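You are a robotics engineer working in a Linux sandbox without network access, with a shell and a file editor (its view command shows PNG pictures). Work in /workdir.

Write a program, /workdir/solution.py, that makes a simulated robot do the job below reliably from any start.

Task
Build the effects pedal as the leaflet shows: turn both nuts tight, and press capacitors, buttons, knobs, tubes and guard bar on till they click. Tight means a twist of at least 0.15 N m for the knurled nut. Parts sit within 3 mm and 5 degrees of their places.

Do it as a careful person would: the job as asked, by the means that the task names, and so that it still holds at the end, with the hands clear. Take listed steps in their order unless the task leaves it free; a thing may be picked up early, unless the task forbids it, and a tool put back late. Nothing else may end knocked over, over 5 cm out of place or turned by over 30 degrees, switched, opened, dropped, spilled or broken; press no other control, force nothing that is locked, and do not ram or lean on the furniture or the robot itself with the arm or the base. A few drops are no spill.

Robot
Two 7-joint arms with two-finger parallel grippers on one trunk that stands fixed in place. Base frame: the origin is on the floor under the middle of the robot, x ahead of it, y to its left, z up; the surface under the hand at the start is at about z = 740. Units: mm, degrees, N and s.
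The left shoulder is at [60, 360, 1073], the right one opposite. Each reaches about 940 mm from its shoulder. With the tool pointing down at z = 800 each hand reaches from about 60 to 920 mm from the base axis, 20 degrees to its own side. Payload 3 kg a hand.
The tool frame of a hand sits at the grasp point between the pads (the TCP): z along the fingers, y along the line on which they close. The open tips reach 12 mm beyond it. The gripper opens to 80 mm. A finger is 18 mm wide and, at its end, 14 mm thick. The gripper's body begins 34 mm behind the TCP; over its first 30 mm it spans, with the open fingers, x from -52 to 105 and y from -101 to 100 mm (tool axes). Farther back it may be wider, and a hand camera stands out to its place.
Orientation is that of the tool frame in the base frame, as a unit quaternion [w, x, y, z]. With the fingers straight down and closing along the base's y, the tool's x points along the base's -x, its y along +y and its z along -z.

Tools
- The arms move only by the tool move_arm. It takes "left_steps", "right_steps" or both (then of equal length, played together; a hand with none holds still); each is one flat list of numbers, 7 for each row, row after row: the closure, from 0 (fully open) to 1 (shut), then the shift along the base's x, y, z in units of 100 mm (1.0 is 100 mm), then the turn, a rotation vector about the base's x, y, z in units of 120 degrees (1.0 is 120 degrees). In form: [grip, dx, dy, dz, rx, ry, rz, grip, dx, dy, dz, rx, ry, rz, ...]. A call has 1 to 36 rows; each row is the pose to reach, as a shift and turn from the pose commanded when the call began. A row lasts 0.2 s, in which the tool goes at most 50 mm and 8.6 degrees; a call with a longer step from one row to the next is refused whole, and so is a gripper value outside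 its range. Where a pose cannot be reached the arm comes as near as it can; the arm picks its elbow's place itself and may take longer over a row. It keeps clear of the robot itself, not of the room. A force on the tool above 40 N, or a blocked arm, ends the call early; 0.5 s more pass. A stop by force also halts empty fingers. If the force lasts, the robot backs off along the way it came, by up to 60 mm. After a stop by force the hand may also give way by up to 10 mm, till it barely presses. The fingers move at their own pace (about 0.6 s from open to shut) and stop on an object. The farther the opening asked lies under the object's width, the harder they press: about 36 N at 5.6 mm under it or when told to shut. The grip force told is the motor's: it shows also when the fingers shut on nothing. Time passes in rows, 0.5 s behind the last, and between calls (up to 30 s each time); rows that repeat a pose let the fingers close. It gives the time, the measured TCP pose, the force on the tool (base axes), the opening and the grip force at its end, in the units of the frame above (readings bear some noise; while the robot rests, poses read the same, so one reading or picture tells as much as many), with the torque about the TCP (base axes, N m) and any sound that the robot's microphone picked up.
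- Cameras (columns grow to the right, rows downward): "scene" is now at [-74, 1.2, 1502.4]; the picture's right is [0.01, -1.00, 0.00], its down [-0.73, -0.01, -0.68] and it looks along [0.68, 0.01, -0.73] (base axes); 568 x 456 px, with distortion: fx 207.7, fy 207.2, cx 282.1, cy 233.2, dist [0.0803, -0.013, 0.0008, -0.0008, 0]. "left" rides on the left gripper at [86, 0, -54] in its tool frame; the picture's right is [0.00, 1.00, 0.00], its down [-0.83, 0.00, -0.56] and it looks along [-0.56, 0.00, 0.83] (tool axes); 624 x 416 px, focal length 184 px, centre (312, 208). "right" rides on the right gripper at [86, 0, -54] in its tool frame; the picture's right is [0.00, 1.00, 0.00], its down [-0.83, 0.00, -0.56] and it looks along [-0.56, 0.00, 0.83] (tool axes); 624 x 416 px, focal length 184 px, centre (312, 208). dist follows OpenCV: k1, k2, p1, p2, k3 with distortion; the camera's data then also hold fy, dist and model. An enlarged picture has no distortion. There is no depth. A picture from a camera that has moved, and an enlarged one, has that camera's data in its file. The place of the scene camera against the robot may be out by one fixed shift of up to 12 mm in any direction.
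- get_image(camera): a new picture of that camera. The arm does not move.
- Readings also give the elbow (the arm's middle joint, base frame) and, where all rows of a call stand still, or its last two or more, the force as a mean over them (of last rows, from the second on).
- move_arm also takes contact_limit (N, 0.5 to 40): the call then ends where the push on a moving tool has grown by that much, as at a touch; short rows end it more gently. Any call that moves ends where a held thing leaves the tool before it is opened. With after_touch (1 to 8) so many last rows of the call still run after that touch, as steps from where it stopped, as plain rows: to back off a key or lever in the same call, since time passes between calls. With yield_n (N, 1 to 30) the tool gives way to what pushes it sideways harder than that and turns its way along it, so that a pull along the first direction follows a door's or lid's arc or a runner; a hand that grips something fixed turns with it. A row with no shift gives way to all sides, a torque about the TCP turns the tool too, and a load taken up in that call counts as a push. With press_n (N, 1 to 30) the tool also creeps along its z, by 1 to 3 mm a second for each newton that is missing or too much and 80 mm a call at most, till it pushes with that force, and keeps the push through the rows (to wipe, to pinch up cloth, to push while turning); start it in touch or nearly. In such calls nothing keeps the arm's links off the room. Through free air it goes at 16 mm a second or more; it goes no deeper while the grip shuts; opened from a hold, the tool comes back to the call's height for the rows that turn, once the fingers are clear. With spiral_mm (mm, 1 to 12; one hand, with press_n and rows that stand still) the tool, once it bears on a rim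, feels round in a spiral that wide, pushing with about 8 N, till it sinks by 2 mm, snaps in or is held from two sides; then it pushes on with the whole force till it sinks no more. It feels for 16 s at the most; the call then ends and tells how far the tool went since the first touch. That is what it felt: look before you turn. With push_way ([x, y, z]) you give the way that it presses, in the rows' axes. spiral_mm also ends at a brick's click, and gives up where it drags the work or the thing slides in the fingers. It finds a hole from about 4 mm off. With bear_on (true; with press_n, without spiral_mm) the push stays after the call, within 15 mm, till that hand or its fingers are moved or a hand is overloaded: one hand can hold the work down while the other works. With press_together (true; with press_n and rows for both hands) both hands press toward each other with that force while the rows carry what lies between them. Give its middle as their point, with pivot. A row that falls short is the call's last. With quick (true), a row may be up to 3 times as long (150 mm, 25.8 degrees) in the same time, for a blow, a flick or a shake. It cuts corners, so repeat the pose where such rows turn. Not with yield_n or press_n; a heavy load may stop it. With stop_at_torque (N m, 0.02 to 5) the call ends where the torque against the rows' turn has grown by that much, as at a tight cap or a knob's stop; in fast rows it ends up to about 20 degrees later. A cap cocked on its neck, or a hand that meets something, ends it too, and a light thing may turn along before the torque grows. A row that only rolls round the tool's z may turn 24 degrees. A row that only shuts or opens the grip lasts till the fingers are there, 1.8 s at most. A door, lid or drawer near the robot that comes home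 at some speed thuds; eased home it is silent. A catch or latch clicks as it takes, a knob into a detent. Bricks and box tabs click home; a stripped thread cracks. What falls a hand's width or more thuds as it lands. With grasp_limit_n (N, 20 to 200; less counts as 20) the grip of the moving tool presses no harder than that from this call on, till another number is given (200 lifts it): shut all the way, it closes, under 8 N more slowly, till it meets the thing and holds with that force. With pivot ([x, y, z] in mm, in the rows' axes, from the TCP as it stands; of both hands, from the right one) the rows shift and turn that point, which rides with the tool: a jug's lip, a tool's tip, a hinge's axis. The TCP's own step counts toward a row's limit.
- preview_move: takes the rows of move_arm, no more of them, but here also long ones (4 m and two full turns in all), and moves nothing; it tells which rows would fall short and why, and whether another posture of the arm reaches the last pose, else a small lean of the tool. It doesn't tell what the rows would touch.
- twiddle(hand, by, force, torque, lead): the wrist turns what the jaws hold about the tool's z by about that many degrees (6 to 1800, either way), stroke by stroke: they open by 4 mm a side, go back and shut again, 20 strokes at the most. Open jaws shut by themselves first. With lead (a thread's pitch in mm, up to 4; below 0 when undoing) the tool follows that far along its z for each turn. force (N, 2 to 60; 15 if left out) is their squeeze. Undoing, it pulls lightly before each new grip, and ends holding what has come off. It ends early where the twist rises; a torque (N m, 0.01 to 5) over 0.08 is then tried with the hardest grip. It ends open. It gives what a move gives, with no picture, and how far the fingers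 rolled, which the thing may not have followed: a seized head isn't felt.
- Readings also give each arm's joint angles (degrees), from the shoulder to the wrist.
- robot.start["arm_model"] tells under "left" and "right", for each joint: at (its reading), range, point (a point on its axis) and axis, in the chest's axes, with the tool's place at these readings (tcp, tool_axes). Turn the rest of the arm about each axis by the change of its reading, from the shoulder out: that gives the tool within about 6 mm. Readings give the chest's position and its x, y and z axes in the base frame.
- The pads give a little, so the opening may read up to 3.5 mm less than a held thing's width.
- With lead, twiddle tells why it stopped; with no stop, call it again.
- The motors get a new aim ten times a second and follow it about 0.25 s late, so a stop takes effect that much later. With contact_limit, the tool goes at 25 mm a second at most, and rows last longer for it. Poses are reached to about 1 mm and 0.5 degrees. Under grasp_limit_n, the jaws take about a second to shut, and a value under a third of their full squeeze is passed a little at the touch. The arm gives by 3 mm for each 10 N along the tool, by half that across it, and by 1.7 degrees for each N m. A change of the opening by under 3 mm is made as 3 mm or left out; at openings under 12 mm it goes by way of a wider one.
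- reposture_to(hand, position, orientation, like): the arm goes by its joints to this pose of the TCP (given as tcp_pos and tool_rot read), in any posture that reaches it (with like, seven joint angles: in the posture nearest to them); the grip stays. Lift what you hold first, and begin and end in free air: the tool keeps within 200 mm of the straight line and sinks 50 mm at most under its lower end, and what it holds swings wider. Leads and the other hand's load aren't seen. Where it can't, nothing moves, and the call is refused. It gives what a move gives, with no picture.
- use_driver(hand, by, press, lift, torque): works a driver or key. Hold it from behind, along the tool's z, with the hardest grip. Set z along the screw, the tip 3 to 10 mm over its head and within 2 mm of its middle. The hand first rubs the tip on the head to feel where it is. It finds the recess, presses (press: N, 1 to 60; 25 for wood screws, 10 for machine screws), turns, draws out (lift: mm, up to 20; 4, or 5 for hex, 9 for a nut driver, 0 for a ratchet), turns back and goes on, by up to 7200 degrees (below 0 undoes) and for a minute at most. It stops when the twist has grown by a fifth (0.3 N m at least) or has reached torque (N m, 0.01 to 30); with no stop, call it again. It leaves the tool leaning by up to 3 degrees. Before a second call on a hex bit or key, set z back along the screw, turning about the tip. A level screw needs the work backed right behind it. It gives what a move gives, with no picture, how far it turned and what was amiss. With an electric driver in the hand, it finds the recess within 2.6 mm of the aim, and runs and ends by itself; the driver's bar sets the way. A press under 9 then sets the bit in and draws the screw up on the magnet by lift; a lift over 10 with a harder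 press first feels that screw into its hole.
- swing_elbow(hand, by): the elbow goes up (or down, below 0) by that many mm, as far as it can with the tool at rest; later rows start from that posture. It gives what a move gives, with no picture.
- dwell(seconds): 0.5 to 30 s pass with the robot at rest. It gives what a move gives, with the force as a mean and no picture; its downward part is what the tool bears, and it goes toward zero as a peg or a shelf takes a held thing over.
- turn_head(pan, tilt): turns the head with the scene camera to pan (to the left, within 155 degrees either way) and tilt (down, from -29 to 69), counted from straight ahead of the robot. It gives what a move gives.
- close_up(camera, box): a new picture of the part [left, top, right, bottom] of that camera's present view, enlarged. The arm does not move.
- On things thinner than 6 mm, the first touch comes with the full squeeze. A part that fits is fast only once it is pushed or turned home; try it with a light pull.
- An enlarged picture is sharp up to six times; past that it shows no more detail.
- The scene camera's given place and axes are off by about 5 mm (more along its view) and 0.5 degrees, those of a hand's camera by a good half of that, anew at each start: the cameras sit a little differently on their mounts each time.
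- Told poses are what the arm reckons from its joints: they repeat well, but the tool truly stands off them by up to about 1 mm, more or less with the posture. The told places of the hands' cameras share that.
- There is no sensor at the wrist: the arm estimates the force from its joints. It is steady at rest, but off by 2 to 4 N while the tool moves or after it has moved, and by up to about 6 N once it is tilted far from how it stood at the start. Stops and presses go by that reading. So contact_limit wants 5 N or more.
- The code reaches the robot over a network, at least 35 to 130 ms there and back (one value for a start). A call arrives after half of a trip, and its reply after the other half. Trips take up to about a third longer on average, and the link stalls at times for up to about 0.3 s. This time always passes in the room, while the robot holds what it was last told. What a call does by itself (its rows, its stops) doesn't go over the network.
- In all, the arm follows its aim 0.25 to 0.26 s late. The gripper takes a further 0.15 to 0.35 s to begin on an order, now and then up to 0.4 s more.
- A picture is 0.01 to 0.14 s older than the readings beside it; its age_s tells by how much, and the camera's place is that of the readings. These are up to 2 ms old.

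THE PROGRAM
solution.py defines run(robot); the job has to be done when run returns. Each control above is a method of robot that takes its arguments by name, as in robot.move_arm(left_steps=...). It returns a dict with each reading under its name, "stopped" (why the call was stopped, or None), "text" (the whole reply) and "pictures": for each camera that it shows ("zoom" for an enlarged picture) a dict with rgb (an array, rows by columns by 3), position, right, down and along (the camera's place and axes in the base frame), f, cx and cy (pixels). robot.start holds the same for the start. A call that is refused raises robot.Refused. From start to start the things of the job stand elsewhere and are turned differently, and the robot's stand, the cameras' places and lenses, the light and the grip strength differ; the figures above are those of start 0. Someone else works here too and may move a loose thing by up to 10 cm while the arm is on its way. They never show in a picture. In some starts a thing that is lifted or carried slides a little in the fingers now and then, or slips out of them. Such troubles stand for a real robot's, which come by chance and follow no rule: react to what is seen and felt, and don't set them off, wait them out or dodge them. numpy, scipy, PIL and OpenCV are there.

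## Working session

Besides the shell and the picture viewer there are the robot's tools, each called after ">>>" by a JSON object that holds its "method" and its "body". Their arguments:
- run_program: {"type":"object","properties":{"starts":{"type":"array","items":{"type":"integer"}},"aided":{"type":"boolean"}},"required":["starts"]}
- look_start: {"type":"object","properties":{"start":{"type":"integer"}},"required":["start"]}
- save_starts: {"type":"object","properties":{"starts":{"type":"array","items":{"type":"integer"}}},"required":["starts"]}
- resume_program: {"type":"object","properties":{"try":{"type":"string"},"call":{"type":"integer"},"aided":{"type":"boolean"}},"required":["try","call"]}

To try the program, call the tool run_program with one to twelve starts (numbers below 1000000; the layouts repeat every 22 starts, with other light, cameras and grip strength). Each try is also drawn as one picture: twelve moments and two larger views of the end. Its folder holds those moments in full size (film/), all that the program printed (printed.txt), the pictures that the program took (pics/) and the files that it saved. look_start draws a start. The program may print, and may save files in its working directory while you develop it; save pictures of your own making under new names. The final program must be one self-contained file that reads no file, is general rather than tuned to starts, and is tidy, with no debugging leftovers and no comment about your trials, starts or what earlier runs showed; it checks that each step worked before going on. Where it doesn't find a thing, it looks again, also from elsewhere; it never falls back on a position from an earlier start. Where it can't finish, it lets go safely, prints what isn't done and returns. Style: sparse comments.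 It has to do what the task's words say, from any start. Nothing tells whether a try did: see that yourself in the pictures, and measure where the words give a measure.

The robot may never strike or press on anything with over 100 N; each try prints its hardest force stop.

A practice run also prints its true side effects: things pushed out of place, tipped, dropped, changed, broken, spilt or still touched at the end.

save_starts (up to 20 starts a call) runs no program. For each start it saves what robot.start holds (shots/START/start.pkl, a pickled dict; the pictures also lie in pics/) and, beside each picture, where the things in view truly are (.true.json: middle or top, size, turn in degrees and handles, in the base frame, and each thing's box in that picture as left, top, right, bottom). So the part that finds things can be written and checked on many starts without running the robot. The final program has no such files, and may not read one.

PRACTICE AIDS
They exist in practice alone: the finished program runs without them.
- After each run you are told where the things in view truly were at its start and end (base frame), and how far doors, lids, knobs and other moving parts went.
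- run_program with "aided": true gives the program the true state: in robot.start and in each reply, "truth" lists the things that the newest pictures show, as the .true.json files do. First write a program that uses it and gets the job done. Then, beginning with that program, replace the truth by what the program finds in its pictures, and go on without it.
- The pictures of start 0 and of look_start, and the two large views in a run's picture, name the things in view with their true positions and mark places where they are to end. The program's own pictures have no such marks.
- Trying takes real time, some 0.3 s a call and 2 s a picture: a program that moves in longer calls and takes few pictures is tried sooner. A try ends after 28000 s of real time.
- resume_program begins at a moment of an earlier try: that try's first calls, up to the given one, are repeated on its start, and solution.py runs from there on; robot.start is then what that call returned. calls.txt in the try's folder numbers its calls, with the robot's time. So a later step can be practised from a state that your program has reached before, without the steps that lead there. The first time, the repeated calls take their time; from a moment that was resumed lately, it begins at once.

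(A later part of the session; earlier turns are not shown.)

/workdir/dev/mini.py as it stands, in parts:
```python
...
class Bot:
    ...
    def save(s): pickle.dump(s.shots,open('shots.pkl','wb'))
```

```bash
cd /workdir && cat src/65_watch.py && cat src/60_moves.py && cat runs/033_start115/calls.txt | sed -n 95,142p | tr '\n' ';'
```

```text
# ---------------------------------------------------------------- keeping track

# Places for the hands to look from: ahead of the pedal, to its side, above it, and their yaw.
STATIONS = ((-65, 170, 310, 0), (90, 230, 260, 0), (-150, 60, 290, -20), (20, 330, 280, -50))


class Watcher(Mover):
    """Keeps the picture of the bench up to date."""

    def __init__(self, robot):
        super().__init__(robot)
        self.seats = leaflet_steps()
        self.base = None

    @property
    def pedal(self):
        return [self.base] + [seat.thing for seat in self.seats if seat.thing]

    @property
    def outline(self):
        return np.concatenate([thing.points for thing in self.pedal])

    def member(self, kind):
        return next(thing for thing in self.pedal if thing.kind is kind)

    def place(self, seat):
        return self.member(seat.host).pose @ seat.place

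    def pedal_model(self, shown=None):
        """The whole pedal in the frame of its base; with the edges of just one part, if that is given."""
        members = [(thing, self.base.pose.inv @ thing.pose) for thing in self.pedal]
        return Model([Placed(solid, pose) for thing, pose in members for solid in thing.kind.opaque],
                     lambda eye: [moved(np.concatenate(thing.kind.edges(pose.inv @ eye)), pose)
                                  for thing, pose in members if shown in (None, thing)])

    def move_pedal(self, pose):
        for thing in self.pedal[1:]:
            thing.pose = pose @ (self.base.pose.inv @ thing.pose)
        self.base.pose = pose

    def look_at_pedal(self, arm):
        picture = arm.look(self.outline, 4)
        if arm.load:
            picture.blinds.append((arm.pose @ arm.in_hand, arm.load.kind.solids))
        return picture

    def sight_pedal(self, pictures, radius=6):
        """Takes the pedal's place from pictures; tells whether they show it."""
        model, step, swivel = self.pedal_model(), 2 if radius < 20 else 4, min(radius, 42)
        pose = Pose((*self.base.pose.p[:2], self.bench.level), turn(Z, bearing(self.base.pose.R[:, 0])))
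        poses = [pose.nudged(vec(0, 0, 0, 0, 0, yaw)) for yaw in np.arange(-swivel, swivel + 1, 1.5 * step)]
        starts = [pose, sweep(model, poses, pictures, level_shifts(radius, step), step)[0]]
        fit = max((Fit(model, start, pictures, (4, 4, 0.3, 0.1, 0.1, 3), (1.5 * step, 2, 1.2, 0.8, 0.6)) for start in starts),
                  key=lambda f: f.quality)
        log('pedal', [p.id for p in pictures], fit.quality, fit.seen, self.base.pose.gap(fit.pose), 'z', fit.pose.p[2] - self.bench.level)  #DEV
        if fit.quality > 0.4:
            self.move_pedal(fit.pose)
        return fit.quality > 0.4 or radius < 18 and self.sight_pedal(pictures, 18)

    def relocate_pedal(self):
        for sides, radius in ((None, 18), (None, 130), ([90, 270], 130)):
            if self.sight_pedal([self.view(self.outline, 200 + radius, radius, sides, self.pedal)], radius):
                return
        raise Trouble("the pedal is nowhere to be seen")

    def sight_member(self, thing, pictures, spread):
        """Where one part of the pedal shows, given the place of the rest."""
        model, relative = self.pedal_model(thing), self.base.pose.inv @ thing.pose
        own = Model([Placed(solid, relative.inv) for solid in model.opaque],
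                    lambda eye: [moved(e, relative.inv) for e in model.edges(relative @ eye)], chrome=thing.kind.chrome)
        fit = Fit(own, thing.pose, pictures, spread, (2.5, 1.5, 0.9, 0.6) if spread[2] > 1 else (1.2, 0.8, 0.6))
        log('member', thing.kind.name, fit.quality, fit.seen, thing.pose.gap(fit.pose))  #DEV
        return fit

    def sight_load(self, arm):
        """Takes the load's place between the pads from a picture; it may have slid down or swung."""
        kind, tool = arm.load.kind, arm.pose
        if kind is BAR and abs(arm.in_hand.R[0, 1]) > 0.9 and abs(arm.in_hand.R[2, 2]) > 0.6:
            return self.sight_collar(arm)
        model, expected = kind.untoned if kind.size < 75 else kind, tool @ arm.in_hand
        picture = arm.look(expected @ kind.points, 8)

        def fitted(pose, swivel):
            spread = (3, 3, 3, 4, 4, 4) if kind.big else (1, 0.4, 1, 0.3, swivel, 0.3)
            spread = (1, 0.1, 1, 3, 2, 0.3) if kind is BAR else spread
            return Fit(model, tool.inv @ pose, [picture], spread, (2, 1.2, 0.8, 0.5), held=True)

        fit = fitted(expected, 0.5)
        log('load', picture.id, kind.name, fit.quality, fit.seen, arm.in_hand.gap(aligned(kind, fit.pose, arm.in_hand)), true_of(kind.name, (tool @ fit.pose).p))  #DEV
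        if fit.quality < 0.75:
            turns, pivot = [turn(tool.R[:, 1], a) for a in (0, -6, 6, -12, 12, -20, 20, -30, 30)], tool.p
            if kind is BAR:
                turns += [turn(np.cross(expected.R[:, 0], tool.R[:, 1]), a) for a in range(-39, 40, 3)]
                pivot = expected @ (arm.in_hand.inv.p * vec(0, 1, 1))
            swung = [Pose(pivot, R) @ Pose(-pivot) @ expected for R in turns]
            slides = grid(np.arange(0, 10, 1.2), (-1.5, 0, 1.5)) @ vec(-rise(tool), np.cross(rise(tool), tool.R[:, 1]))
            starts = sweep(model, swung, [picture], slides, 1.6)[:len(swung) // 3]
            slid = max((fitted(pose, 2) for pose in starts), key=lambda f: f.quality)
            if slid.quality > max(fit.quality + 0.2, 0.55 if kind is BAR else 0.7):
                fit = slid
                log('SLID', fit.quality, fit.seen, arm.in_hand.gap(aligned(kind, fit.pose, arm.in_hand)), true_of(kind.name, (tool @ fit.pose).p))  #DEV
        if fit.quality > 0.55:
            arm.in_hand = aligned(kind, fit.pose, arm.in_hand)

    def sight_collar(self, arm):
        """The bar hangs end-on to the camera; the collar of its near leg shows how far it has rolled and slid."""
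        pose = arm.pose @ arm.in_hand
        eye = pose.inv @ (arm.pose @ EYE)
        centre, ring = vec(0, 58 * np.sign(eye[1]), -29), rim(1, 0, ANY, n=48)[:, 0]
        ring = ring[~hidden(centre + 4.9 * ring, eye, BAR.solids[:3], 0)]
        shifts = grid(np.arange(-10, 10.1, 0.25), np.arange(-6, 6.1, 0.25), [0])
        picture = arm.look(pose @ centre, 25)

        def grey(r):
            uv = picture.project(pose @ (centre + shifts[:, None] + r * ring))
            return picture.sample(uv, picture.greyness)[..., 0].mean(1) / 100

        merit = (grey(4.4) + grey(5.1)) / 2 - (2 * grey(3.2) + grey(6.3)) / 3
        across, along, _ = shifts[merit.argmax()]
        log('collar', picture.id, merit.max(), across, along, true_of('guard bar', pose @ (-9 * Z)))  #DEV
        if merit.max() > 0.33:
            arm.in_hand = arm.in_hand @ Pose((0, along, 19), turn(Y, -np.degrees(across / 48))) @ Pose(-19 * Z)

    def set_camera(self, arm):
        """Learns how the camera sits on the hand from where it shows the open pads."""
        picture = arm.look(arm.pose @ grid((-9, 9), (-55, 55), (-7, 12)), 4)
        picture.blinds, model, steps = (), pad_model(arm.width), np.arange(-8, 8.1, 1.25)
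        start = sweep(model, [picture.tool], [picture], grid(steps, steps, steps), 1.25)[0]
        fit = Fit(model, start, [picture], (4, 4, 4, 0.2, 0.2, 0.2), (1.5, 1, 0.6, 0.5))
        log('pads', arm.name, fit.quality, picture.tool.gap(fit.pose))  #DEV
        if fit.quality > 0.75:
            arm.mount.pose = fit.pose.inv @ picture.camera
        return fit.quality > 0.75

    def level_camera(self, arm):
        """Turns the camera about the pads till the base lies level; gives the base's pose."""
        tools = [Pose(self.base.pose.p + vec(-back, arm.side * aside, 200) - R @ EYE, R)
                 for back, aside, lean, yaw in grid((55, 90, 130), (0, 50), (0, -15), (0, -25, -50))
                 for R in [turn(Z, yaw * arm.side) @ turn(Y, lean) @ DOWN]]
        tools.sort(key=lambda tool: arm.strain(tool) + angle(tool @ EYE - self.base.pose.p, Z) / 10)
        for tool in tools[:9:4]:
            self.go(arm, tool)
            if self.set_camera(arm):
                break
        picture = arm.look(self.base.points, 18)
        start = locate(BASE, self.base.pose.p, [picture], self.bench, 20).pose
        fit = Fit(BASE, start, [picture], (5, 5, 5, 1.5, 1.5, 2), (4, 3, 2, 1.2, 0.8, 0.6))
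        if fit.quality < 0.4:
            raise Lost("the base is not where it seemed to be")
        tool = picture.tool.p
        level = Pose(tool, swing(fit.pose.axis, Z)) @ Pose(-tool)
        arm.mount.pose = picture.tool.inv @ level @ picture.camera
        log('level', arm.name, fit.quality, (level @ fit.pose).p, rotvec(level.R))  #DEV
        return level @ fit.pose

    def find_base(self):
        for x, y in ((480, 200), (620, 180), (380, 260), (560, 330)):
            found = []
            for arm in self.arms:
                self.travel(arm, Pose((x, arm.side * y, self.bench.level + 330), downward(0)))
            for arm in self.arms:
                picture = arm.look(grid((x - 110, x + 360), (-220, 220), [self.bench.level]))
                if not arm.mount.cast.any():
                    arm.mount.cast = mat_tint(picture, self.bench.cells[::6, ::6].reshape(-1, 3))
                found += View([picture], self.bench).sightings(BASE, 4)
            log('find', [(round(t.score, 2), t.pose.p.round()) for t in found])  #DEV
            if found and best(found).score > 0.4:
                return best(found)
        raise Trouble("the pedal's base is nowhere to be seen")

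    def set_up(self):
        """Finds the pedal's base, learns the cameras from it, and maps the bench around it."""
        self.base = self.find_base()
        self.bench.things = [self.base]
        poses = [self.level_camera(arm) for arm in self.arms]
        self.base.pose = poses[0].toward(poses[1], 0.5)
        self.bench = bench = Bench(self.base.pose.p.copy())
        bench.things, tiles, wide = [self.base], [], []
        for arm, pictures in self.overview(*STATIONS[0]):
            tiles.append(pictures)
            wide.append(arm.look(arm.pose @ grid([0], (-900, 900), [0])))
            arm.mount.cast = mat_tint(wide[-1], bench.middle + grid(range(-130, 131, 10), range(-250, 251, 10), [0]))
        bench.things.append(find_leaflet(bench, wide))
        find_mat(bench, [View(pictures, bench, 0) for pictures in tiles])
        views = [View(pictures, bench) for pictures in tiles]
        wanted = {STAND: 1} | Counter(seat.kind for seat in self.seats if seat.kind is not BAR)
        take_stock(bench, views, wanted)
        bench.things += find_holders(bench, views)
        self.search(wanted, wanted, STATIONS[1:])

    def overview(self, ahead, aside, height, yaw):
        """Each arm with its pictures of its half of the bench."""
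        x, y, z = middle = self.bench.middle
        for arm in self.arms:
            tool = Pose((np.clip(x + ahead, 330, 780), y + arm.side * aside, z + height), downward(yaw * arm.side))
            if np.isfinite(arm.strain(tool)):
                arm.opening = 80
                self.go(arm, tool)
                yield arm, [arm.look(middle + grid(xs, arm.side * vec(*ys), [0]))
                            for xs in ((-240, -5), (-35, 215)) for ys in ((-60, 180), (150, 400))]

    def rounds(self, stations):
        """Views of the bench from one place after another; in between, views on and around the pedal."""
        for k, station in enumerate(stations):
            yield [View(pictures, self.bench) for _, pictures in self.overview(*station)]
            for side in (180, 90, 270, 0) if k == 1 else ():
                pictures = [self.view(self.outline, 210, 45, [side], self.pedal)]
                top = [thing for thing in self.pedal if thing.kind.deck][-1]
                yield [View(pictures, self.bench), View(pictures, self.bench, on=top)]

    def search(self, wanted, needed, stations):
        """Looks for the wanted things till those of the needed kinds are all found."""
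        rounds = self.rounds(stations)
        log('stock', *[f'{t.kind.name[:5]} {t.score:.2f} {t.pose.p.round()}' for t in self.bench.things if not t.fixed])  #DEV
        while any(sum(thing.sure for thing in self.bench.of(kind)) < wanted[kind] for kind in needed):
            views = next(rounds, None)
            if views is None:
                return self.bench.mistakes.clear()
            take_stock(self.bench, views, wanted)
            log('stock', *[f'{t.kind.name[:5]} {t.score:.2f} {t.pose.p.round()}' for t in self.bench.things if not t.fixed])  #DEV

    def survey(self, needed):
        """Finds the pedal and the loose parts afresh, above all those of one kind."""
        self.relocate_pedal()
        wanted = {STAND: 1} | Counter(seat.kind for seat in self.seats)
        doubted = [Thing(BAR, bar.pose, SURE) for bar in self.bench.of(BAR) if not bar.fixed and needed is not BAR]
        self.bench.things = [thing for thing in self.bench.things if thing.fixed] + doubted
        self.search(wanted, [needed], STATIONS)

    def landmark(self, thing):
        """What shows best where a thing is: for the bar its stand, as long as it is in there."""
        stands = self.bench.of(STAND) if thing.kind is BAR and thing.pose.axis[2] > 0.9 else []
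        return next((stand for stand in stands if norm(stood(stand).p - thing.pose.p) < 12), thing)

    def blinded(self, picture, own):
        """The picture, less what other things hide."""
        picture.blinds = [*picture.blinds, *((t.pose, t.kind.opaque) for t in self.bench.things
                                             if t.kind.big and t not in own and t.kind.edges)]
        return picture

    def update(self, thing, pictures, radius=8):
        """Takes a thing's place from close pictures; tells whether they show it."""
        shown = self.landmark(thing)
        pictures = [self.blinded(picture, [thing, shown]) for picture in pictures]
        seen = refine(shown, pictures, self.bench, radius)
        log('see', thing.kind.name, [p.id for p in pictures], seen.score, seen.pose.p, shown.pose.gap(aligned(seen.kind, seen.pose, shown.pose)), 'tilt', angle(seen.pose.axis, Z), true_of(thing.kind.name, seen.pose.p))  #DEV
        rivals = (BUTTON, CREAM_KNOB) if thing.kind is NUT and not thing.inspected else ()
        if seen.score < FAINT or any(refine(Thing(kind, seen.pose), pictures, self.bench).score > max(seen.score, 0.68)
                                     for kind in rivals):
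            return False
        shown.pose = aligned(shown.kind, seen.pose, shown.pose)
        if shown is not thing:
            thing.pose = aligned(BAR, stood(shown), thing.pose)
        return True

    def inspect(self, thing):
        """Makes sure of a thing from close by: where it lies, which end is its top, and what lies next to it."""
        kind, bench = thing.kind, self.bench
        own = [thing, self.landmark(thing)]
        distance, thing.inspected = 130 + 0.9 * kind.size, False

        def telling(angles):
            return [bearing(s * thing.pose.axis) + 90 * (kind is TUBE) + a for s in SIDES for a in angles]

        def see(pictures, radius):
            if not self.update(thing, pictures, radius):
                bench.mistakes.append((kind, thing.pose.p))
                raise Lost(f"the {kind.name} is not where it was seen")
            thing.pose, clarity = right_way_round(thing, pictures)
            log('marks', clarity, thing.pose.axis)  #DEV
            return clarity > 0.5

        lying = kind.round and kind is not NUT and abs(thing.pose.axis[2]) < 0.6
        pictures = [self.view(thing.points, distance, 14 if kind.big else 32, telling((-25, 25)) if lying else None, own)]
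        clear = see(pictures, 10)
        tilted = not lies_flat(thing, bench, 8 if kind.big else 3)
        if not clear or (tilted or kind is BAR) and own[1] is thing:
            first = bearing(pictures[0].camera.p - thing.pose.p)
            sides = [first - 80, first + 80] if clear else [a for a in telling((-30, 0, 30)) if abs(wrap(a - first)) > 40]
            pictures.append(self.view(thing.points, distance, 25, sides, own))
            see(pictures, 8)
        for other in bench.things:
            if other not in own and not other.fixed and other.kind is not BAR and other.distance(thing.points).min() < 45:
                fit = Fit(other.kind, other.pose, pictures[:1], (2, 2, 0.5, 2, 2, 3), (2.5, 1.5, 1))
                if fit.quality > 0.55 and fit.seen > 0.4:
                    other.pose = fit.pose
        thing.inspected = True


# ---------------------------------------------------------------- getting about

TABLE = 740


class Mover:
    """Takes the hands through free air."""

    def __init__(self, robot):
        self.rig = Rig(robot)
        self.arms = self.rig.arms
        self.bench = Bench(vec(600, 0, TABLE + TRAY))

    def leeway(self, arm, tool):
        """By how much the hand and its load would be clear of the bench and the other hand."""
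        bench, other = self.bench, self.rig.other(arm)
        opening = arm.width if arm.load else arm.opening
        P = tool @ np.vstack([BODY, finger_points(round(opening))])
        least = room(bench, tool, opening, [arm.load])
        if arm.load:
            load = tool @ arm.in_hand @ arm.load.kind.points
            least = min(least, bench.over_floor(load).min(), bench.clearance(load, [arm.load]).min())
            P = np.vstack([P, load])
        if norm(other.pose.p - tool.p) < 420:
            P = other.pose.inv @ P
            least = min(least, *(solid.distance(P).min() - 10 for solid in hand_solids(other.width) + wrist_solids()))
        return least

    def routes(self, arm, goal):
        start, level = arm.pose, self.bench.level
        yield [goal]
        for back in (0, 70, 150):
            for height in (0, 120, 170, 240):
                top = max(start.p[2], goal.p[2], level + height)
                a, b = (Pose((*pose.p[:2], top), pose.R) for pose in (start, goal))
                yield [a, b, goal] if not back else [a, a.shifted(-back * X), b.shifted(-back * X), b, goal]
                if back:
                    yield [a, arm.between(a, b, [0.5])[0].shifted(back * (X if a.p[0] + b.p[0] < 800 else -X)), b, goal]

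    def route(self, arm, goal):
        enough = min(14, self.leeway(arm, arm.pose) - 0.5, self.leeway(arm, goal) - 0.5)
        best = -np.inf, None
        for stops in self.routes(arm, goal):
            least, path = np.inf, arm.path(stops, 14)
            for pose in path:
                ends = min(norm(pose.p - arm.pose.p), norm(pose.p - goal.p))
                least = min(least, self.leeway(arm, pose) - max(enough, min(ends / 5, 14)),
                            (arm.slack(pose) + 5) / 5, (520 - arm.slack(pose)) / 5)
                if least <= best[0]:
                    break
            best = max(best, (least, stops), key=lambda option: option[0])
            if least >= 0:
                break
        if best[0] < 0: log('tight route', best[0], enough)  #DEV
        return best[1]

    def reached(self, arm, goal):
        if arm.move(*self.route(arm, goal), step=32 if arm.load else 45):
            return True
        if "force" in (self.rig.state["stopped"] or ""):
            raise Lost(f"the {arm.name} hand met something on its way")
        return norm(arm.pose.p - goal.p) < 30 and arm.move(goal, step=20)

    def free_fingers(self, arm):
        """Lifts an empty hand, its fingers still, till they have room to open or shut."""
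        opening, arm.opening = arm.opening, arm.width
        poses = [arm.pose.shifted(height * rise(arm.pose)) for height in range(0, 100, 15)]
        pose = next((pose for pose in poses if finger_room(self.bench, pose) > 3), poses[0])
        if pose is not poses[0]:
            arm.move(pose, step=15)
        arm.opening = opening

    def travel(self, arm, goal):
        if not arm.load and abs(arm.opening - arm.width) > 3:
            self.free_fingers(arm)
        if self.reached(arm, goal):
            return
        if abs(arm.wound) > 150:
            arm.move(arm.pose @ Pose(R=turn(Z, 25 * np.sign(arm.wound))))
        if arm.twisted:
            self.park(arm)
        if self.reached(arm, goal):
            return
        arm.failures.append(goal)
        raise Trouble(f"the {arm.name} arm did not get to its place")

    def park(self, arm):
        if not arm.parked:
            goal = Pose((550, arm.side * 560, self.bench.level + 220), downward(0))
            arm.move(*self.route(arm, goal))
            if arm.twisted and norm(arm.pose.p - goal.p) < 150:
                arm.untwist()
                arm.move(goal)
            arm.parked = norm(arm.pose.p - goal.p) < 50

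    def go(self, arm, goal):
        self.park(self.rig.other(arm))
        self.travel(arm, goal)

    def vantage(self, points, distance, sides=None, own=(), arms=None):
        """An arm and a pose from which its camera sees the points well; from one of some sides, if they are given."""
        centre, options = points.mean(0), []
        for arm in arms or self.arms:
            for side in range(0, 360, 20):
                off = min((abs(wrap(side - wanted)) for wanted in sides), default=0) if sides else 0
                for slope, scale in grid((42, 55, 70), (1, 1.25, 1.6)):
                    eye = centre + scale * distance * turn(heading(side - 90), slope) @ heading(side)
                    for lean in (0, 15):
                        R = turn(heading(side + 90), lean) @ downward(side + 180)
                        tool = Pose(eye - R @ EYE, R)
                        cost = (arm.strain(tool) + off / 12 + 4 * (scale - 1) + abs(slope - (45 if sides else 58)) / 14
                                + 1.5 * arm.parked + norm(tool.p - arm.pose.p) / 400 + lean / 15)
                        options.append((cost, arm, tool, eye))
        best = np.inf, None, None
        for cost, arm, tool, eye in sorted(options, key=lambda option: option[0]):
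            if cost >= best[0]:
                break
            if not arm.load and finger_room(self.bench, tool) > 12:
                cost += 12 * self.bench.screened(points, eye, own) + 2 * arm.dread(tool)
                best = min(best, (cost, arm, tool), key=lambda option: option[0])
        if not best[1]:
            raise Trouble("no place to look from")
        return best[1:]

    def view(self, points, distance, margin, sides=None, own=(), arms=None):
        arm, tool = self.vantage(points, distance, sides, own, arms)
        arm.opening = 80
        self.go(arm, tool)
        return arm.look(points, margin)
95 162.4 s move_arm;96 164.3 s move_arm;97 166.5 s move_arm;98 166.6 s close_up;99 169.8 s move_arm;100 169.9 s close_up;101 174.4 s move_arm;102 179.3 s move_arm;103 179.3 s close_up;104 180.3 s move_arm;105 181.5 s move_arm;106 182.4 s move_arm;107 183.4 s move_arm;108 185.3 s move_arm;109 186.9 s move_arm;110 188.3 s move_arm;111 189.8 s move_arm;112 193.2 s move_arm;113 193.2 s close_up;114 197.8 s move_arm;115 199.7 s move_arm;116 199.8 s close_up;117 200.8 s move_arm;118 201.7 s move_arm;119 202.7 s move_arm;120 204.4 s move_arm;121 205.4 s move_arm;122 207.2 s move_arm;123 208.7 s move_arm;124 210.5 s move_arm;125 215.3 s move_arm;126 217.1 s move_arm;127 220.0 s move_arm;128 220.1 s close_up;129 223.7 s move_arm;130 226.7 s move_arm;131 226.8 s close_up;132 226.8 s close_up;133 226.9 s close_up;134 227.0 s close_up;135 230.2 s move_arm;136 232.9 s move_arm;137 233.0 s close_up;138 233.2 s close_up;139 233.2 s close_up;140 233.3 s close_up;141 251.1 s move_arm;142 255.3 s move_arm;
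```

```bash
cd /workdir && python - <<'E'
import glob,json
from PIL import Image, ImageDraw
fs=sorted(glob.glob('runs/033_start115/pics/*.png'))
print(len(fs)); print([f.split('/')[-1][:-4] for f in fs])
E
```

```text
80
['000_left', '000_right', '000_scene', '003_zoom', '004_zoom', '009_zoom', '010_zoom', '014_zoom', '015_zoom', '019_zoom', '020_zoom', '021_zoom', '022_zoom', '023_zoom', '027_zoom', '028_zoom', '029_zoom', '030_zoom', '031_zoom', '035_zoom', '038_zoom', '050_zoom', '051_zoom', '053_zoom', '054_zoom', '063_zoom', '067_zoom', '069_zoom', '072_zoom', '074_zoom', '078_zoom', '079_zoom', '080_zoom', '081_zoom', '085_zoom', '086_zoom', '087_zoom', '088_zoom', '091_zoom', '093_zoom', '105_zoom', '106_zoom', '108_zoom', '109_zoom', '117_zoom', '119_zoom', '123_zoom', '134_zoom', '138_zoom', '152_zoom', '155_zoom', '156_zoom', '157_zoom', '158_zoom', '162_zoom', '163_zoom', '164_zoom', '165_zoom', '169_zoom', '171_zoom', '174_zoom', '176_zoom', '179_zoom', '181_zoom', '184_zoom', '186_zoom', '189_zoom', '191_zoom', '193_zoom', '196_zoom', '198_zoom', '200_zoom', '203_zoom', '205_zoom', '207_zoom', '210_zoom', '212_zoom', '214_zoom', '217_zoom', '227_zoom']
```

```bash
cd /workdir && python - <<'E'
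from PIL import Image, ImageDraw
names=['119','123','134','138','152','155','156','162','163','169','171','174','176','214','217','227']
W,H=400,300
im=Image.new('RGB',(4*W,4*H))
for k,n in enumerate(names):
    a=Image.open(f'runs/033_start115/pics/{n}_zoom.png').convert('RGB'); a.thumbnail((W,H))
    ImageDraw.Draw(a).text((3,3),n,fill='yellow')
    im.paste(a,((k%4)*W,(k//4)*H))
im.save('/tmp/m.png')
E
```

```text
(no output)
```

View /tmp/m.png

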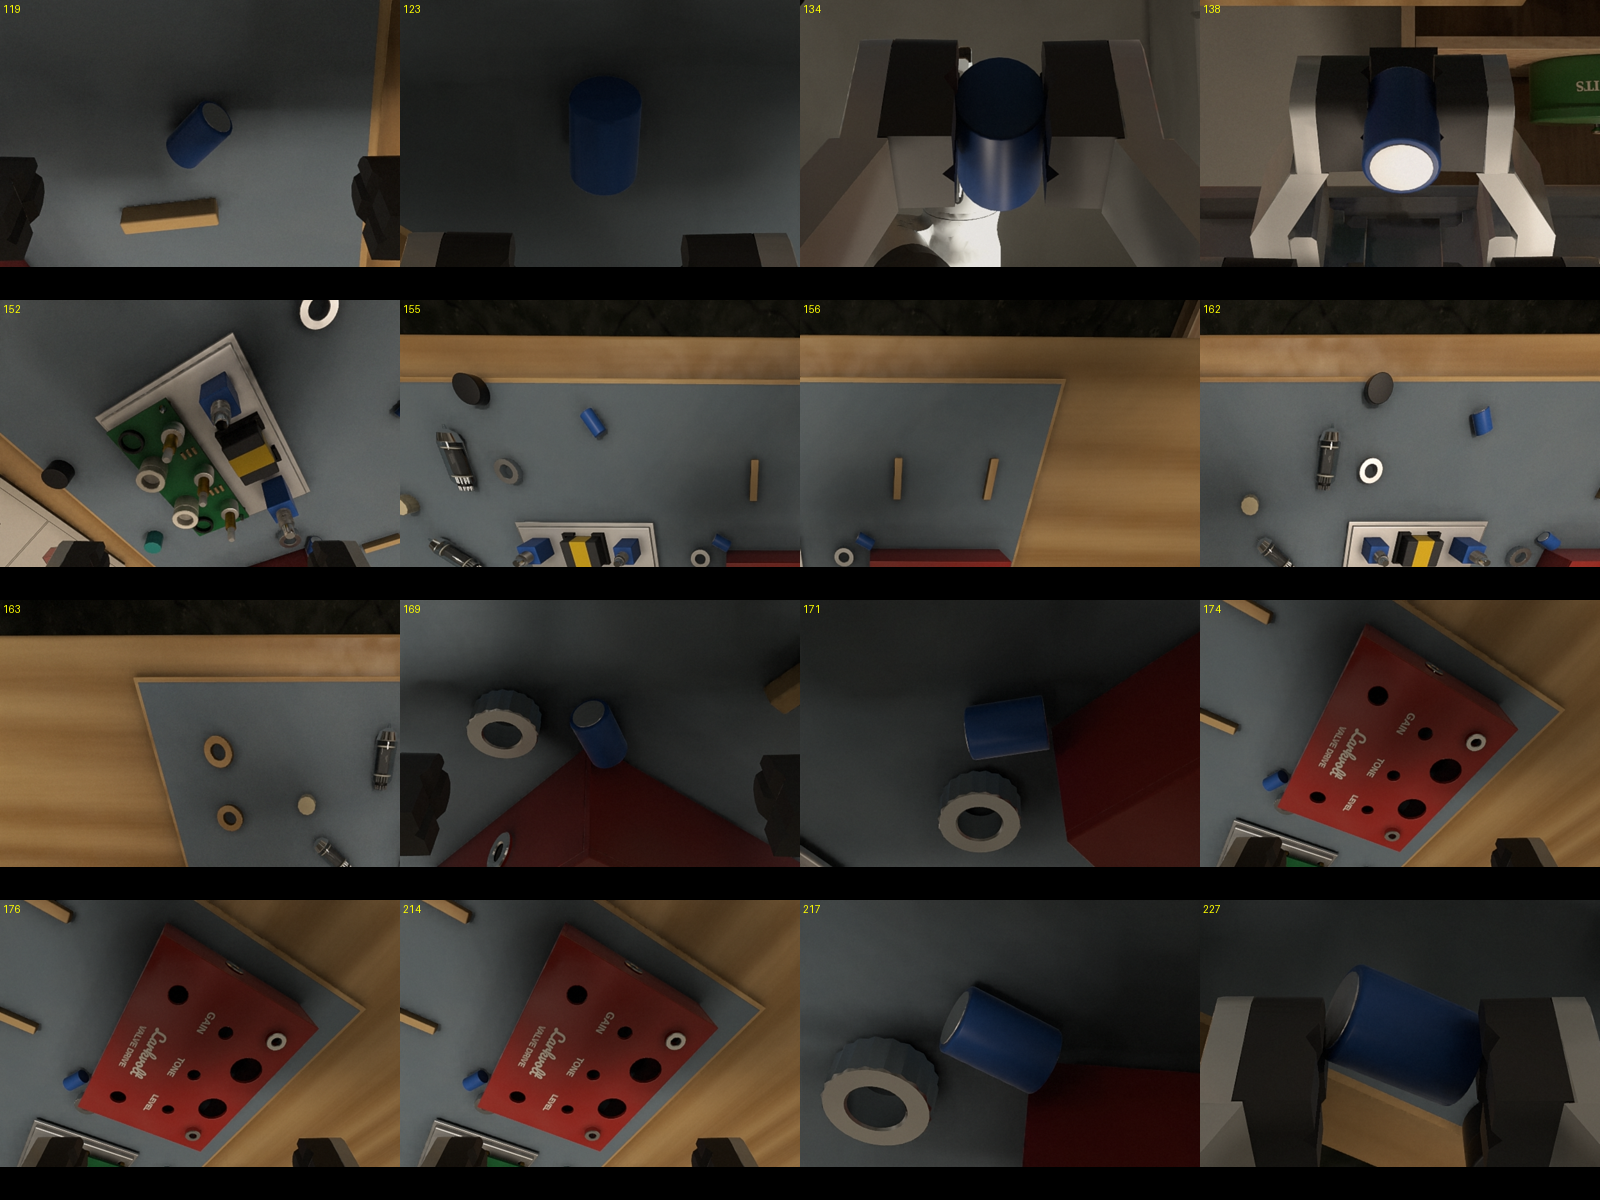

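```bash
cd /workdir && cat dev/t5.py && cat dev/p4.py | head -60; ls runs/*/bench.pkl | tr '\n' ' '; grep -n "class Bench" -A95 src/40_sight.py
```

```text
from p5 import *
import io,contextlib
def attempt(job):
    OUT.clear(); DEV['troubles']=0
    with contextlib.redirect_stdout(io.StringIO()): ok=job.persist(lambda: job.advance(BAR),BAR,4)
    return ok or job.seats[-1].done
job,B=setup(13); b=job.bench; bar=b.of(BAR)[0]
R=turn(Y,99); bar.pose=Pose(vec(877,-241,758)+9*R[:,2],R)
print(attempt(job),OUT)
rng=np.random.default_rng(int(sys.argv[1]))
for s in map(int,sys.argv[2:]):
    bad=[];n=0;t0=time.time()
    while n<25:
        job,B=setup(s); b=job.bench; bar=b.of(BAR)[0]
        p=B+vec(rng.uniform(-20,165),rng.uniform(-310,130),4.5); yaw=rng.uniform(0,360)
        bar.pose=at_rest(BAR,Pose(p,turn(Z,yaw)@turn(Y,90)),b)
        if b.clearance(bar.points,[bar]).min()<0: continue
        n+=1
        if not attempt(job): bad.append(((p-B)[:2].round().tolist(),round(yaw)))
    print(s,B[:2],len(bad),bad,round(time.time()-t0),flush=True)
from p1 import *
import lib
OUT=[]
def _log(*a):
    if a[0] in('TROUBLE','BUG'): OUT.append('!!'+str(a[1]))
for m in (lib,sys.modules['p1'],sys.modules[__name__]): m.log=_log
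class Fake(Job):
    def set_up(s): pass
    def inspect(s,t):
        if t.kind.round and t.pose.axis[2]<-.9 and t.kind is NUT: t.pose=flipped(t.pose)
        t.inspected=True
    def survey(s,k): pass
    def free_hands(s):
        for a in s.arms:
            if a.load: s.set_aside(a)
    def pick(s,t,r):
        a=r.arm; a.load,a.grasp,a.in_hand,a.origin=t,r.grasp,r.grasp.hold.inv,r.pose; s.bench.things.remove(t); OUT.append(f'{t.kind.name[:3]}:{a.name[0]}{r.cost:.0f}')
    def put_down(s,a,pose):
        t,a.load=a.load,None; t.pose=at_rest(t.kind,pose,s.bench) if a.grasp.tipped is not None else pose; s.bench.things.append(t); t.inspected=False; OUT[-1]+='>'+'T'*(a.grasp.tipped is not None)
    def hand_over(s,g,grasp):
        a=s.rig.other(g); a.load,a.grasp,a.in_hand,a.origin,g.load=g.load,grasp,grasp.hold.inv,None,None; OUT[-1]+='H'; return a
    def mount(s,a):
        r=s.planner(a.load).seating(a,a.grasp); t,a.load=a.load,None
        seat=min((q for q in s.seats if q.kind is t.kind and not q.thing),key=lambda q:norm(s.place(q).p-r.pose.p))
        t.pose,t.fixed,seat.thing,seat.done=r.pose,True,t,True; s.bench.things.append(t); ln=angle(r.tool.axis,-Z); OUT[-1]+=(f'^{ln:.0f}' if ln>3 else '')+'.'
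lib.dump_bench=lambda j:0
def play(s,change=None):
    OUT.clear(); t0=time.time(); job=Fake(R0(s)); job.bench,B=world(s,None); job.base=job.bench.of(BASE)[0]
    if change: change(job)
    try: job.work()
    except Stuck as e: OUT.append('STUCK '+str(e))
    o=[]
    for x in OUT:
        if not o or o[-1]!=x or not x.startswith('!!'): o.append(x)
    return B,time.time()-t0,o,job
if __name__=='__main__':
  for s in map(int,sys.argv[1:]):
    B,t,o,_=play(s); print(s,B[:2].astype(int),'%.0fs'%t,*o,flush=True)
runs/012_start0/bench.pkl runs/012_start1/bench.pkl runs/012_start10/bench.pkl runs/012_start12/bench.pkl runs/012_start13/bench.pkl runs/012_start14/bench.pkl runs/012_start16/bench.pkl runs/012_start17/bench.pkl runs/012_start5/bench.pkl runs/012_start9/bench.pkl runs/017_start0/bench.pkl runs/017_start1/bench.pkl runs/017_start10/bench.pkl runs/017_start11/bench.pkl runs/017_start2/bench.pkl runs/017_start3/bench.pkl runs/017_start4/bench.pkl runs/017_start5/bench.pkl runs/017_start6/bench.pkl runs/017_start7/bench.pkl runs/017_start8/bench.pkl runs/017_start9/bench.pkl runs/018_start0/bench.pkl runs/018_start1/bench.pkl runs/018_start10/bench.pkl runs/018_start11/bench.pkl runs/018_start2/bench.pkl runs/018_start3/bench.pkl runs/018_start4/bench.pkl runs/018_start5/bench.pkl runs/018_start6/bench.pkl runs/018_start7/bench.pkl runs/018_start8/bench.pkl runs/018_start9/bench.pkl runs/019_start12/bench.pkl runs/019_start14/bench.pkl runs/019_start19/bench.pkl runs/019_start21/bench.pkl runs/021_start22/bench.pkl runs/021_start23/bench.pkl runs/021_start24/bench.pkl runs/021_start25/bench.pkl runs/021_start26/bench.pkl runs/021_start27/bench.pkl runs/021_start28/bench.pkl runs/021_start29/bench.pkl runs/021_start30/bench.pkl runs/021_start31/bench.pkl runs/021_start32/bench.pkl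 runs/021_start33/bench.pkl runs/022_start34/bench.pkl runs/022_start35/bench.pkl runs/022_start36/bench.pkl runs/022_start37/bench.pkl runs/022_start38/bench.pkl runs/022_start39/bench.pkl runs/022_start40/bench.pkl runs/022_start41/bench.pkl runs/022_start42/bench.pkl runs/022_start43/bench.pkl runs/022_start54/bench.pkl runs/022_start76/bench.pkl runs/029_start10/bench.pkl runs/029_start36/bench.pkl runs/029_start40/bench.pkl runs/029_start44/bench.pkl runs/029_start45/bench.pkl runs/029_start46/bench.pkl runs/029_start47/bench.pkl runs/029_start48/bench.pkl runs/029_start5/bench.pkl runs/029_start50/bench.pkl runs/029_start51/bench.pkl runs/029_start52/bench.pkl 38:class Bench:
39-    """The mat on its tray, the table around it, and what is known to be on them."""
40-
41-    def __init__(self, middle):
42-        self.level, self.middle, self.things, self.mistakes = middle[2], middle, [], []
43-        self.mat, self.half, self.front = Pose(middle), vec(400, 500), -np.inf
44-        xs, ys = np.arange(-250, 235, CELL), np.arange(-460, 460, CELL)
45-        self.cells = middle + grid(xs, ys, [0]).reshape(len(xs), len(ys), 3)
46-        self.bare = np.zeros(self.cells.shape[:2], bool)
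47-
48-    def of(self, kind):
49-        return [thing for thing in self.things if thing.kind is kind]
50-
51-    def with_things(self, things):
52-        bench = copy(self)
53-        bench.things = list(things)
54-        return bench
55-
56-    def inside(self, P):
57-        """How far within the tray's border."""
58-        return (self.half - abs((self.mat.inv @ P)[..., :2])).min(-1)
59-
60-    def floor(self, P, overhang=0):
61-        return self.level - TRAY * (self.inside(P) < -overhang)
62-
63-    def support(self, p):
64-        """The height of the surface under a point."""
65-        heights = [self.floor(p, 4)]
66-        for thing in self.things:
67-            deck, q = thing.kind.deck, thing.pose.inv @ p
68-            if deck and q[2] > deck.hi[2] and (abs(q[:2]) < deck.hi[:2]).all():
69-                heights.append((thing.pose @ vec(*q[:2], deck.hi[2]))[2])
70-        return max(heights)
71-
72-    def over_floor(self, P):
73-        above = P[:, 2] - self.level
74-        return np.minimum(above + TRAY, np.maximum(above, -self.inside(P)))
75-
76-    def clearance(self, P, ignore=(), limit=20):
77-        """The distance of each point from the nearest thing, up to the limit."""
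78-        gap, lo, hi = np.full(len(P), float(limit)), P.min(0) - limit, P.max(0) + limit
79-        for thing in self.things:
80-            low, high = thing.bounds
81-            if thing not in ignore and (low < hi).all() and (high > lo).all():
82-                near = ((P > low - limit) & (P < high + limit)).all(1)
83-                if near.any():
84-                    gap[near] = np.minimum(gap[near], thing.distance(P[near]))
85-        return gap
86-
87-    def screened(self, P, eye, own):
88-        """The share of the points that large things hide from the eye."""
89-        near = [t for t in self.things if t.kind.big and t not in own and norm(t.pose.p - P[0]) < 300]
90-        return float(hidden(P, eye, [Placed(solid, t.pose) for t in near for solid in t.kind.opaque], 0).mean())
91-
92-    def rectangle(self, mask):
93-        """The pose and half sizes of the smallest rectangle around the cells."""
94-        centre, size, degrees = cv2.minAreaRect((self.cells[mask] - self.middle)[:, :2].astype(np.float32))
95-        return Pose(self.middle + vec(*centre, 0), turn(Z, degrees)), vec(*size) / 2
96-
97-
98-class View:
99-    """Pictures from one camera position, laid out on the bench's cells at a height over the mat or over a thing's deck."""
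100-
101-    def __init__(self, pictures, bench, height=10, on=None):
102-        self.pictures, self.bench, self.eye = pictures, bench, pictures[0].camera.p
103-        self.ground = (on.pose @ on.kind.deck.hi)[2] if on else bench.level
104-        self.P = P = bench.cells + (self.ground - bench.level + height) * Z
105-        self.tints, self.source = np.zeros(P.shape, np.float32), np.full(P.shape[:2], -1)
106-        best = np.zeros(P.shape[:2])
107-        if on:
108-            best[(abs((bench.of(BASE)[0].pose.inv @ P)[..., :2]) > BASE.deck.hi[:2] + 10).any(-1)] = np.inf
109-        for k, picture in enumerate(pictures):
110-            uv = picture.project(P)
111-            merit = np.minimum(np.minimum(uv, vec(picture.width, picture.height) - uv).min(-1), 60) * picture.f
112-            take = merit > best
113-            take[take] = picture.shows(P[take])
114-            self.tints[take], self.source[take], best[take] = picture.tint(P[take]), k, merit[take]
115-        self.free = (self.source >= 0).astype(np.uint8)
116-
117-    def slid(self, P, z):
118-        """The points, moved along their lines of sight to a level."""
119-        return self.eye + (P - self.eye) * (z - self.eye[2]) / np.minimum(P[..., 2:] - self.eye[2], -40)
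120-
121-    def blank(self, thing):
122-        for P in (thing.pose @ solid.points for solid in thing.kind.solids):
123-            if self.ground == self.bench.level or P[:, 2].max() > self.ground + 1:
124-                cells = (self.slid(P, self.P[0, 0, 2]) - self.P[0, 0]) / CELL
125-                hull = cv2.convexHull(np.round(cells[:, 1::-1]).astype(np.int32))
126-                cv2.fillConvexPoly(self.free, hull, 0)
127-                cv2.polylines(self.free, [hull], True, 0, 3)
128-
129-    def peaks(self, cue, radius, count):
130-        """The cells around which a patch of the cue stands out most."""
131-        cue = (cue * self.free).astype(np.float32)
132-        narrow, wide = (cv2.GaussianBlur(cue, (0, 0), k * radius / CELL) for k in (0.7, 1.6))
133-        response, found = (narrow - 0.8 * wide) * (self.source >= 0), []
```

```bash
cd /workdir && cat src/35_parts.py
```

```text
# ---------------------------------------------------------------- the parts
# Pedal frame: x from the switches toward the tubes, z up from the underside of the base.

SIDES = (-1, 1)
SWITCHES = [(-36, 52 * s) for s in SIDES]


def wooden(tint):
    return like(tint, 0.32, -0.45, 0.2)


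def metallic(tint):
    return np.maximum(like(tint, 0.12, -0.09, 0.1), ramp(abs(tint[..., 2]), 0.2, 0.4) * like(tint, 0.1, -0.08, 0.22))


class Kind(Model):
    """A sort of part. The cue rates tints for it and is high at its spots, over a patch of the given radius.
    Rests are the attitudes in which it can lie, each with the height of its origin. Other things can lie on its deck."""

    def __init__(self, name, solids, edges, cue, spots, patch, size, rests, glass=False, deck=None):
        super().__init__(solids, edges, glass)
        self.name, self.cue, self.spots, self.patch = name, cue, vec(*spots), patch
        self.size, self.rests, self.big, self.deck = size, rests, size > 50, deck
        self.points, self.round = np.concatenate([solid.points for solid in solids]), False

    def distance(self, P):
        return np.min([solid.distance(P) for solid in self.solids], 0)


def yawed(height, step, span=360, R=np.eye(3)):
    return [(turn(Z, yaw) @ R, height) for yaw in np.arange(0, span, step)]


def round_kind(name, r, half, edges, cue, spots, patch, solids=None):
    rests = [(np.eye(3), half)] + yawed(r, 12, 360 if solids else 180, turn(Y, 90))
    kind = Kind(name, solids or [Post(r, (-half, half))], edges, cue, spots, patch, np.hypot(r, half), rests, bool(solids))
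    kind.round, kind.radius, kind.half = True, r, half
    return kind


def plain_kind(name, r, half, bevel, tone, cue):
    post = Post(r - 0.1, (bevel - half, half - bevel))
    spots = [0.8 * r * heading(a) + s * half * Z for a in range(0, 360, 60) for s in (-0.7, 0, 0.5)]
    kind = round_kind(name, r, half, lambda eye: [post_outline(post, eye, tone)], cue, spots, r - 1.5)
    kind.opaque = []
    return kind


def base_kind():
    slabs = [Box((-62, 62), (-80, 80), (0, 5)), Box((-59, 59), (-77, 77), (0, 12))]
    bodies = [Box((x - 9.8, x + 9.8), (y - 9.7, y + 9.7), (12, 45)) for x, y in SWITCHES]
    stems = [Post(r, z, at) for at in SWITCHES for r, z in ((6, (45, 59)), (4, (59, 68)))]
    bracket = [Box((-52.5, -15.5), (20.7 * s, 23.5 * s), (12, 18.5)) for s in SIDES]
    bracket += [Box((-34 + 15.7 * t, -34 + 18.5 * t), (10.1 * s, 23.5 * s), (12, 18.5)) for s in SIDES for t in SIDES]
    standoffs = [Post(4, (12, 17), (x, 62.5 * s)) for x in (4, 48) for s in SIDES]
    pins = [Post(2, (17, 26), (4, 62.5 * s)) for s in SIDES]

    def edges(eye):
        return ([frame((-62, 62), (-80, 80), 4.8, LIGHT, 4)] + [box_outline(b, eye, BLUE) for b in bodies]
                + [box_outline(b, eye, DARK) for b in bracket] + [limbs(p, eye, ANY) for p in stems]
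                + [post_outline(p, eye, YELLOW, 12) for p in standoffs])

    return Kind("base", slabs + bodies + stems + bracket + standoffs + pins, edges,
                lambda t: np.maximum(like(t, 0.12, -0.09, 0.12), ramp(t[..., 2], 0.2, 0.4)),
                grid((-8, 8), (-30, 0, 30), [12]), 65, 120, yawed(0, 5), deck=slabs[1])


def board_kind():
    plate = Box((-28, 28), (-68, 68), (0, 2))
    sockets = [Post(11, (2, 22), (14, 24 * s)) for s in SIDES]
    pots, bushes, shafts = ([Post(r, z, (-19, y)) for y in (-44, 0, 44)]
                            for r, z in ((8, (2, 14)), (4.4, (14, 31)), (3, (31, 42.5))))
    rings = [Post(9.6, (2, 7), (14, 53 * s)) for s in SIDES]

    def edges(eye):
        return ([box_outline(plate, eye, GREEN)] + [post_outline(p, eye, ANY) for p in sockets + pots]
                + [post_outline(p, eye, ANY, 12) for p in shafts] + [limbs(p, eye, YELLOW) for p in bushes]
                + [rim(7.1, 22, DARK, p.at) for p in sockets] + [post_outline(p, eye, -GREEN) for p in rings]
                + [rim(2.7, 2, -GREEN, (-22, 62.5 * s), 12) for s in SIDES])

    return Kind("circuit board", [plate] + sockets + pots + bushes + shafts + rings, edges,
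                lambda t: ramp(-t[..., 1], 0.1, 0.22) * ramp(-t[..., 0], -0.08, 0.04),
                grid([-3], (-60, -22, 0, 22, 60), [2]), 55, 80, yawed(4, 6), deck=plate)


def cover_kind():
    shell = Box((-62, 62), (-80, 80), (0, 41.5))
    bushes = [Post(7, (41.5, 46.5), (40, 58 * s)) for s in SIDES]
    holes = [rim(6.8, 41.5, -RED, at) for at in SWITCHES] + [rim(5.4, 41.5, -RED, (7, y), 16) for y in (-44, 0, 44)]
    holes += [rim(12.4, 41.5, -RED, (40, 24 * s), 36) for s in SIDES]
    holes += [rim(r, 46.5, tone, p.at, n) for p in bushes for r, tone, n in ((7, -RED, 20), (3.5, DARK, 12))]
    return Kind("cover", [shell] + bushes, lambda eye: [box_outline(shell, eye, RED, 4)] + holes,
                lambda t: ramp(t[..., 0], 0.55, 0.8), grid((-20, 20), (-70, -20, 20, 70), [41.5]), 70, 110, yawed(0, 5),
                deck=shell)


def stand_kind():
    posts = [Post(10.75, (0, 10.5), (0, 58 * s)) for s in SIDES]
    spots = [vec(*p.at, 10.5) + 8 * heading(a) for p in posts for a in range(0, 360, 60)]
    return Kind("stand", posts, lambda eye: [post_outline(p, eye, YELLOW) for p in posts], wooden, spots, 9, 70,
                yawed(0, 4, 180))


def bar_kind():
    half = vec((0, 46, 19), (0, 54.5, 15.5), (0, 58, 7), (0, 58, -29))
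    corners = np.vstack([half[::-1] * vec(1, -1, 1), half])
    rods = [Placed(Post(2.8, (0, norm(b - a))), Pose(a, swing(Z, b - a))) for a, b in zip(corners, corners[1:])]
    collars, tips = ([Post(r, z, (0, 58 * s)) for s in SIDES] for r, z in ((5, (-32, -29)), (2.5, (-39, -32))))
    solids = [Placed(Post(4, (-52, 52)), Pose(19 * Z, turn(X, 90)))] + [Post(4, (-40, 19), post.at) for post in collars]

    def edges(eye):
        return ([moved(limbs(rod.solid, rod.pose.inv @ eye, LIGHT), rod.pose) for rod in rods]
                + [post_outline(post, eye, LIGHT, 16) for post in collars + tips])

    spots = np.vstack([grid([0], range(-40, 41, 10), [19]), grid([0], (-58, 58), range(-30, 11, 10))])
    kind = Kind("guard bar", solids, edges, metallic, spots, 22, 74, yawed(4.5, 6, 360, turn(Y, 90)))
    kind.opaque, kind.chrome = rods + collars + tips, True
    return kind


def leaflet_kind():
    up = turn(Y, 28) @ Z
    edges = [line(-211 * Y, 211 * Y, -up, -YELLOW, 8)]
    edges += [line(211 * s * Y, 211 * s * Y + 250 * up, s * Y, LIGHT, 8) for s in SIDES]
    board = Placed(Box((-2, 60), (-213, 213), (-3, 320)), Pose(R=turn(Y, 28)))
    return Kind("leaflet", [board], lambda eye: edges, None, [], 0, 400, yawed(0, 4, 49, turn(Z, -24)), True)


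def transformer_kind():
    core, tape = Box((-14.75, 14.75), (-19.8, 19.8), (-11.7, 11.6)), Box((-15.1, 15.1), (-20, 20), (-12.1, 12.1))
    corners = vec((-15.1, -12.1), (15.1, -12.1), (15.1, 12.1), (-15.1, 12.1))
    band = [line((a[0], 8.76 * s, a[1]), (b[0], 8.76 * s, b[1]), s * Y, YELLOW, 2)
            for a, b in zip(corners, np.roll(corners, 1, 0)) for s in SIDES]

    def edges(eye):
        dark, yellow = box_outline(core, eye, DARK, 2), box_outline(tape, eye, YELLOW, 2)
        return [dark[abs(dark[:, 0, 1]) > 9.5], yellow[abs(yellow[:, 0, 1]) < 8]] + band

    kind = Kind("transformer", [Box((-15, 15), (-20, 20), (-12, 12))], edges, lambda t: ramp(-t[..., 1], 0.6, 0.9),
                grid((-8, 0, 8), (-4, 4), (-6, 6)), 9, 28,
                yawed(12, 9, 180) + yawed(15, 9, 180, turn(Y, 90)) + yawed(20, 9, 180, turn(X, 90)))
    kind.opaque = [core]
    return kind


def nut_kind():
    def edges(eye):
        face = 5 if eye[2] > 0 else -5
        side = post_outline(Post(11.6, (-5, 5)), eye, ANY, 16)
        return [rim(11.6, face, ANY, n=32), rim(6.86, face, ANY), side[side[:, 0, 2] != face]]

    def cue(t):
        return np.maximum(like(t, 0.12, -0.09, 0.1), ramp(t[..., 2], 0.2, 0.4) * like(t, 0.12, -0.09, 0.2))

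    kind = round_kind("nut", 12, 5, edges, cue, [9.3 * heading(a) + 5 * Z for a in range(0, 360, 45)], 11)
    kind.opaque = []
    return kind


def tube_kind():
    def edges(eye):
        discs = [arc(8.85, 12.8 * end + 0.6 * s, eye, s * Z, LIGHT) for end in SIDES for s in SIDES]
        return discs + [limbs(Post(10.6, (-15, 17)), eye, ANY, 2.5), limbs(Post(6.9, (-9, 10)), eye, DARK, 2.5),
                        limbs(Post(6.4, (-23, -19.6)), eye, DARK, 1), arc(6.4, -22.4, eye, -Z, DARK),
                        arc(10.3, 17.8, eye, -Z, ANY), arc(8, 25.4, eye, Z, ANY)]

    solids = [Post(6.5, (-27, -17)), Post(10.3, (-17, 19)), Post(7, (19, 31))]
    return round_kind("tube", 10.3, 27, edges, lambda t: ramp(-t[..., 2], 0, 0.25) * like(t, 0.12, -0.1, 0.25),
                      grid([0], [0], (-7, -2, 3, 8)), 9, solids)


def pad_model(width):
    edges = []
    for s in SIDES:
        def y(v):
            return s * (width / 2 + v)

        edges += [line((PAD, y(9.32), -5), (PAD, y(9.32), 6), s * Y, DARK, 0.7),
                  line((-7, y(8.55), -6.4), (6, y(8.55), -6.4), s * Y, DARK, 0.8),
                  line((7.1, y(1), 9.85), (7.1, y(8), 9.85), Z, DARK, 0.7),
                  line((-PAD, y(1), -6.45), (-PAD, y(7), -6.45), -X, DARK, 0.7)]
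    return Model([], lambda eye: edges)


BASE, BOARD, COVER, STAND, BAR = base_kind(), board_kind(), cover_kind(), stand_kind(), bar_kind()
LEAFLET, TRANSFORMER, NUT, TUBE = leaflet_kind(), transformer_kind(), nut_kind(), tube_kind()
CAPACITOR = plain_kind("capacitor", 7, 10, 0.1, BLUE, lambda t: ramp(t[..., 1] - t[..., 0], 0.2, 0.45))
BUTTON = plain_kind("button", 11.5, 7.5, 0.25, DARK, lambda t: ramp(-t[..., 2], 0.2, 0.45) * like(t, 0.12, -0.1, 0.3))
CREAM_KNOB = plain_kind("cream knob", 9.5, 8.5, 0.5, ANY, lambda t: like(t, 0.17, -0.26, 0.13) * ramp(t[..., 2], -0.4, 0))
YELLOW_KNOB = plain_kind("yellow knob", 9.5, 8.5, 0.5, YELLOW, lambda t: ramp(-t[..., 1], 0.6, 0.9))
TEAL_KNOB = plain_kind("teal knob", 9.5, 8.5, 0.5, TEAL, lambda t: ramp(-t[..., 0], 0.1, 0.3) * like(t, t[..., 0], -0.1, 0.3))
```

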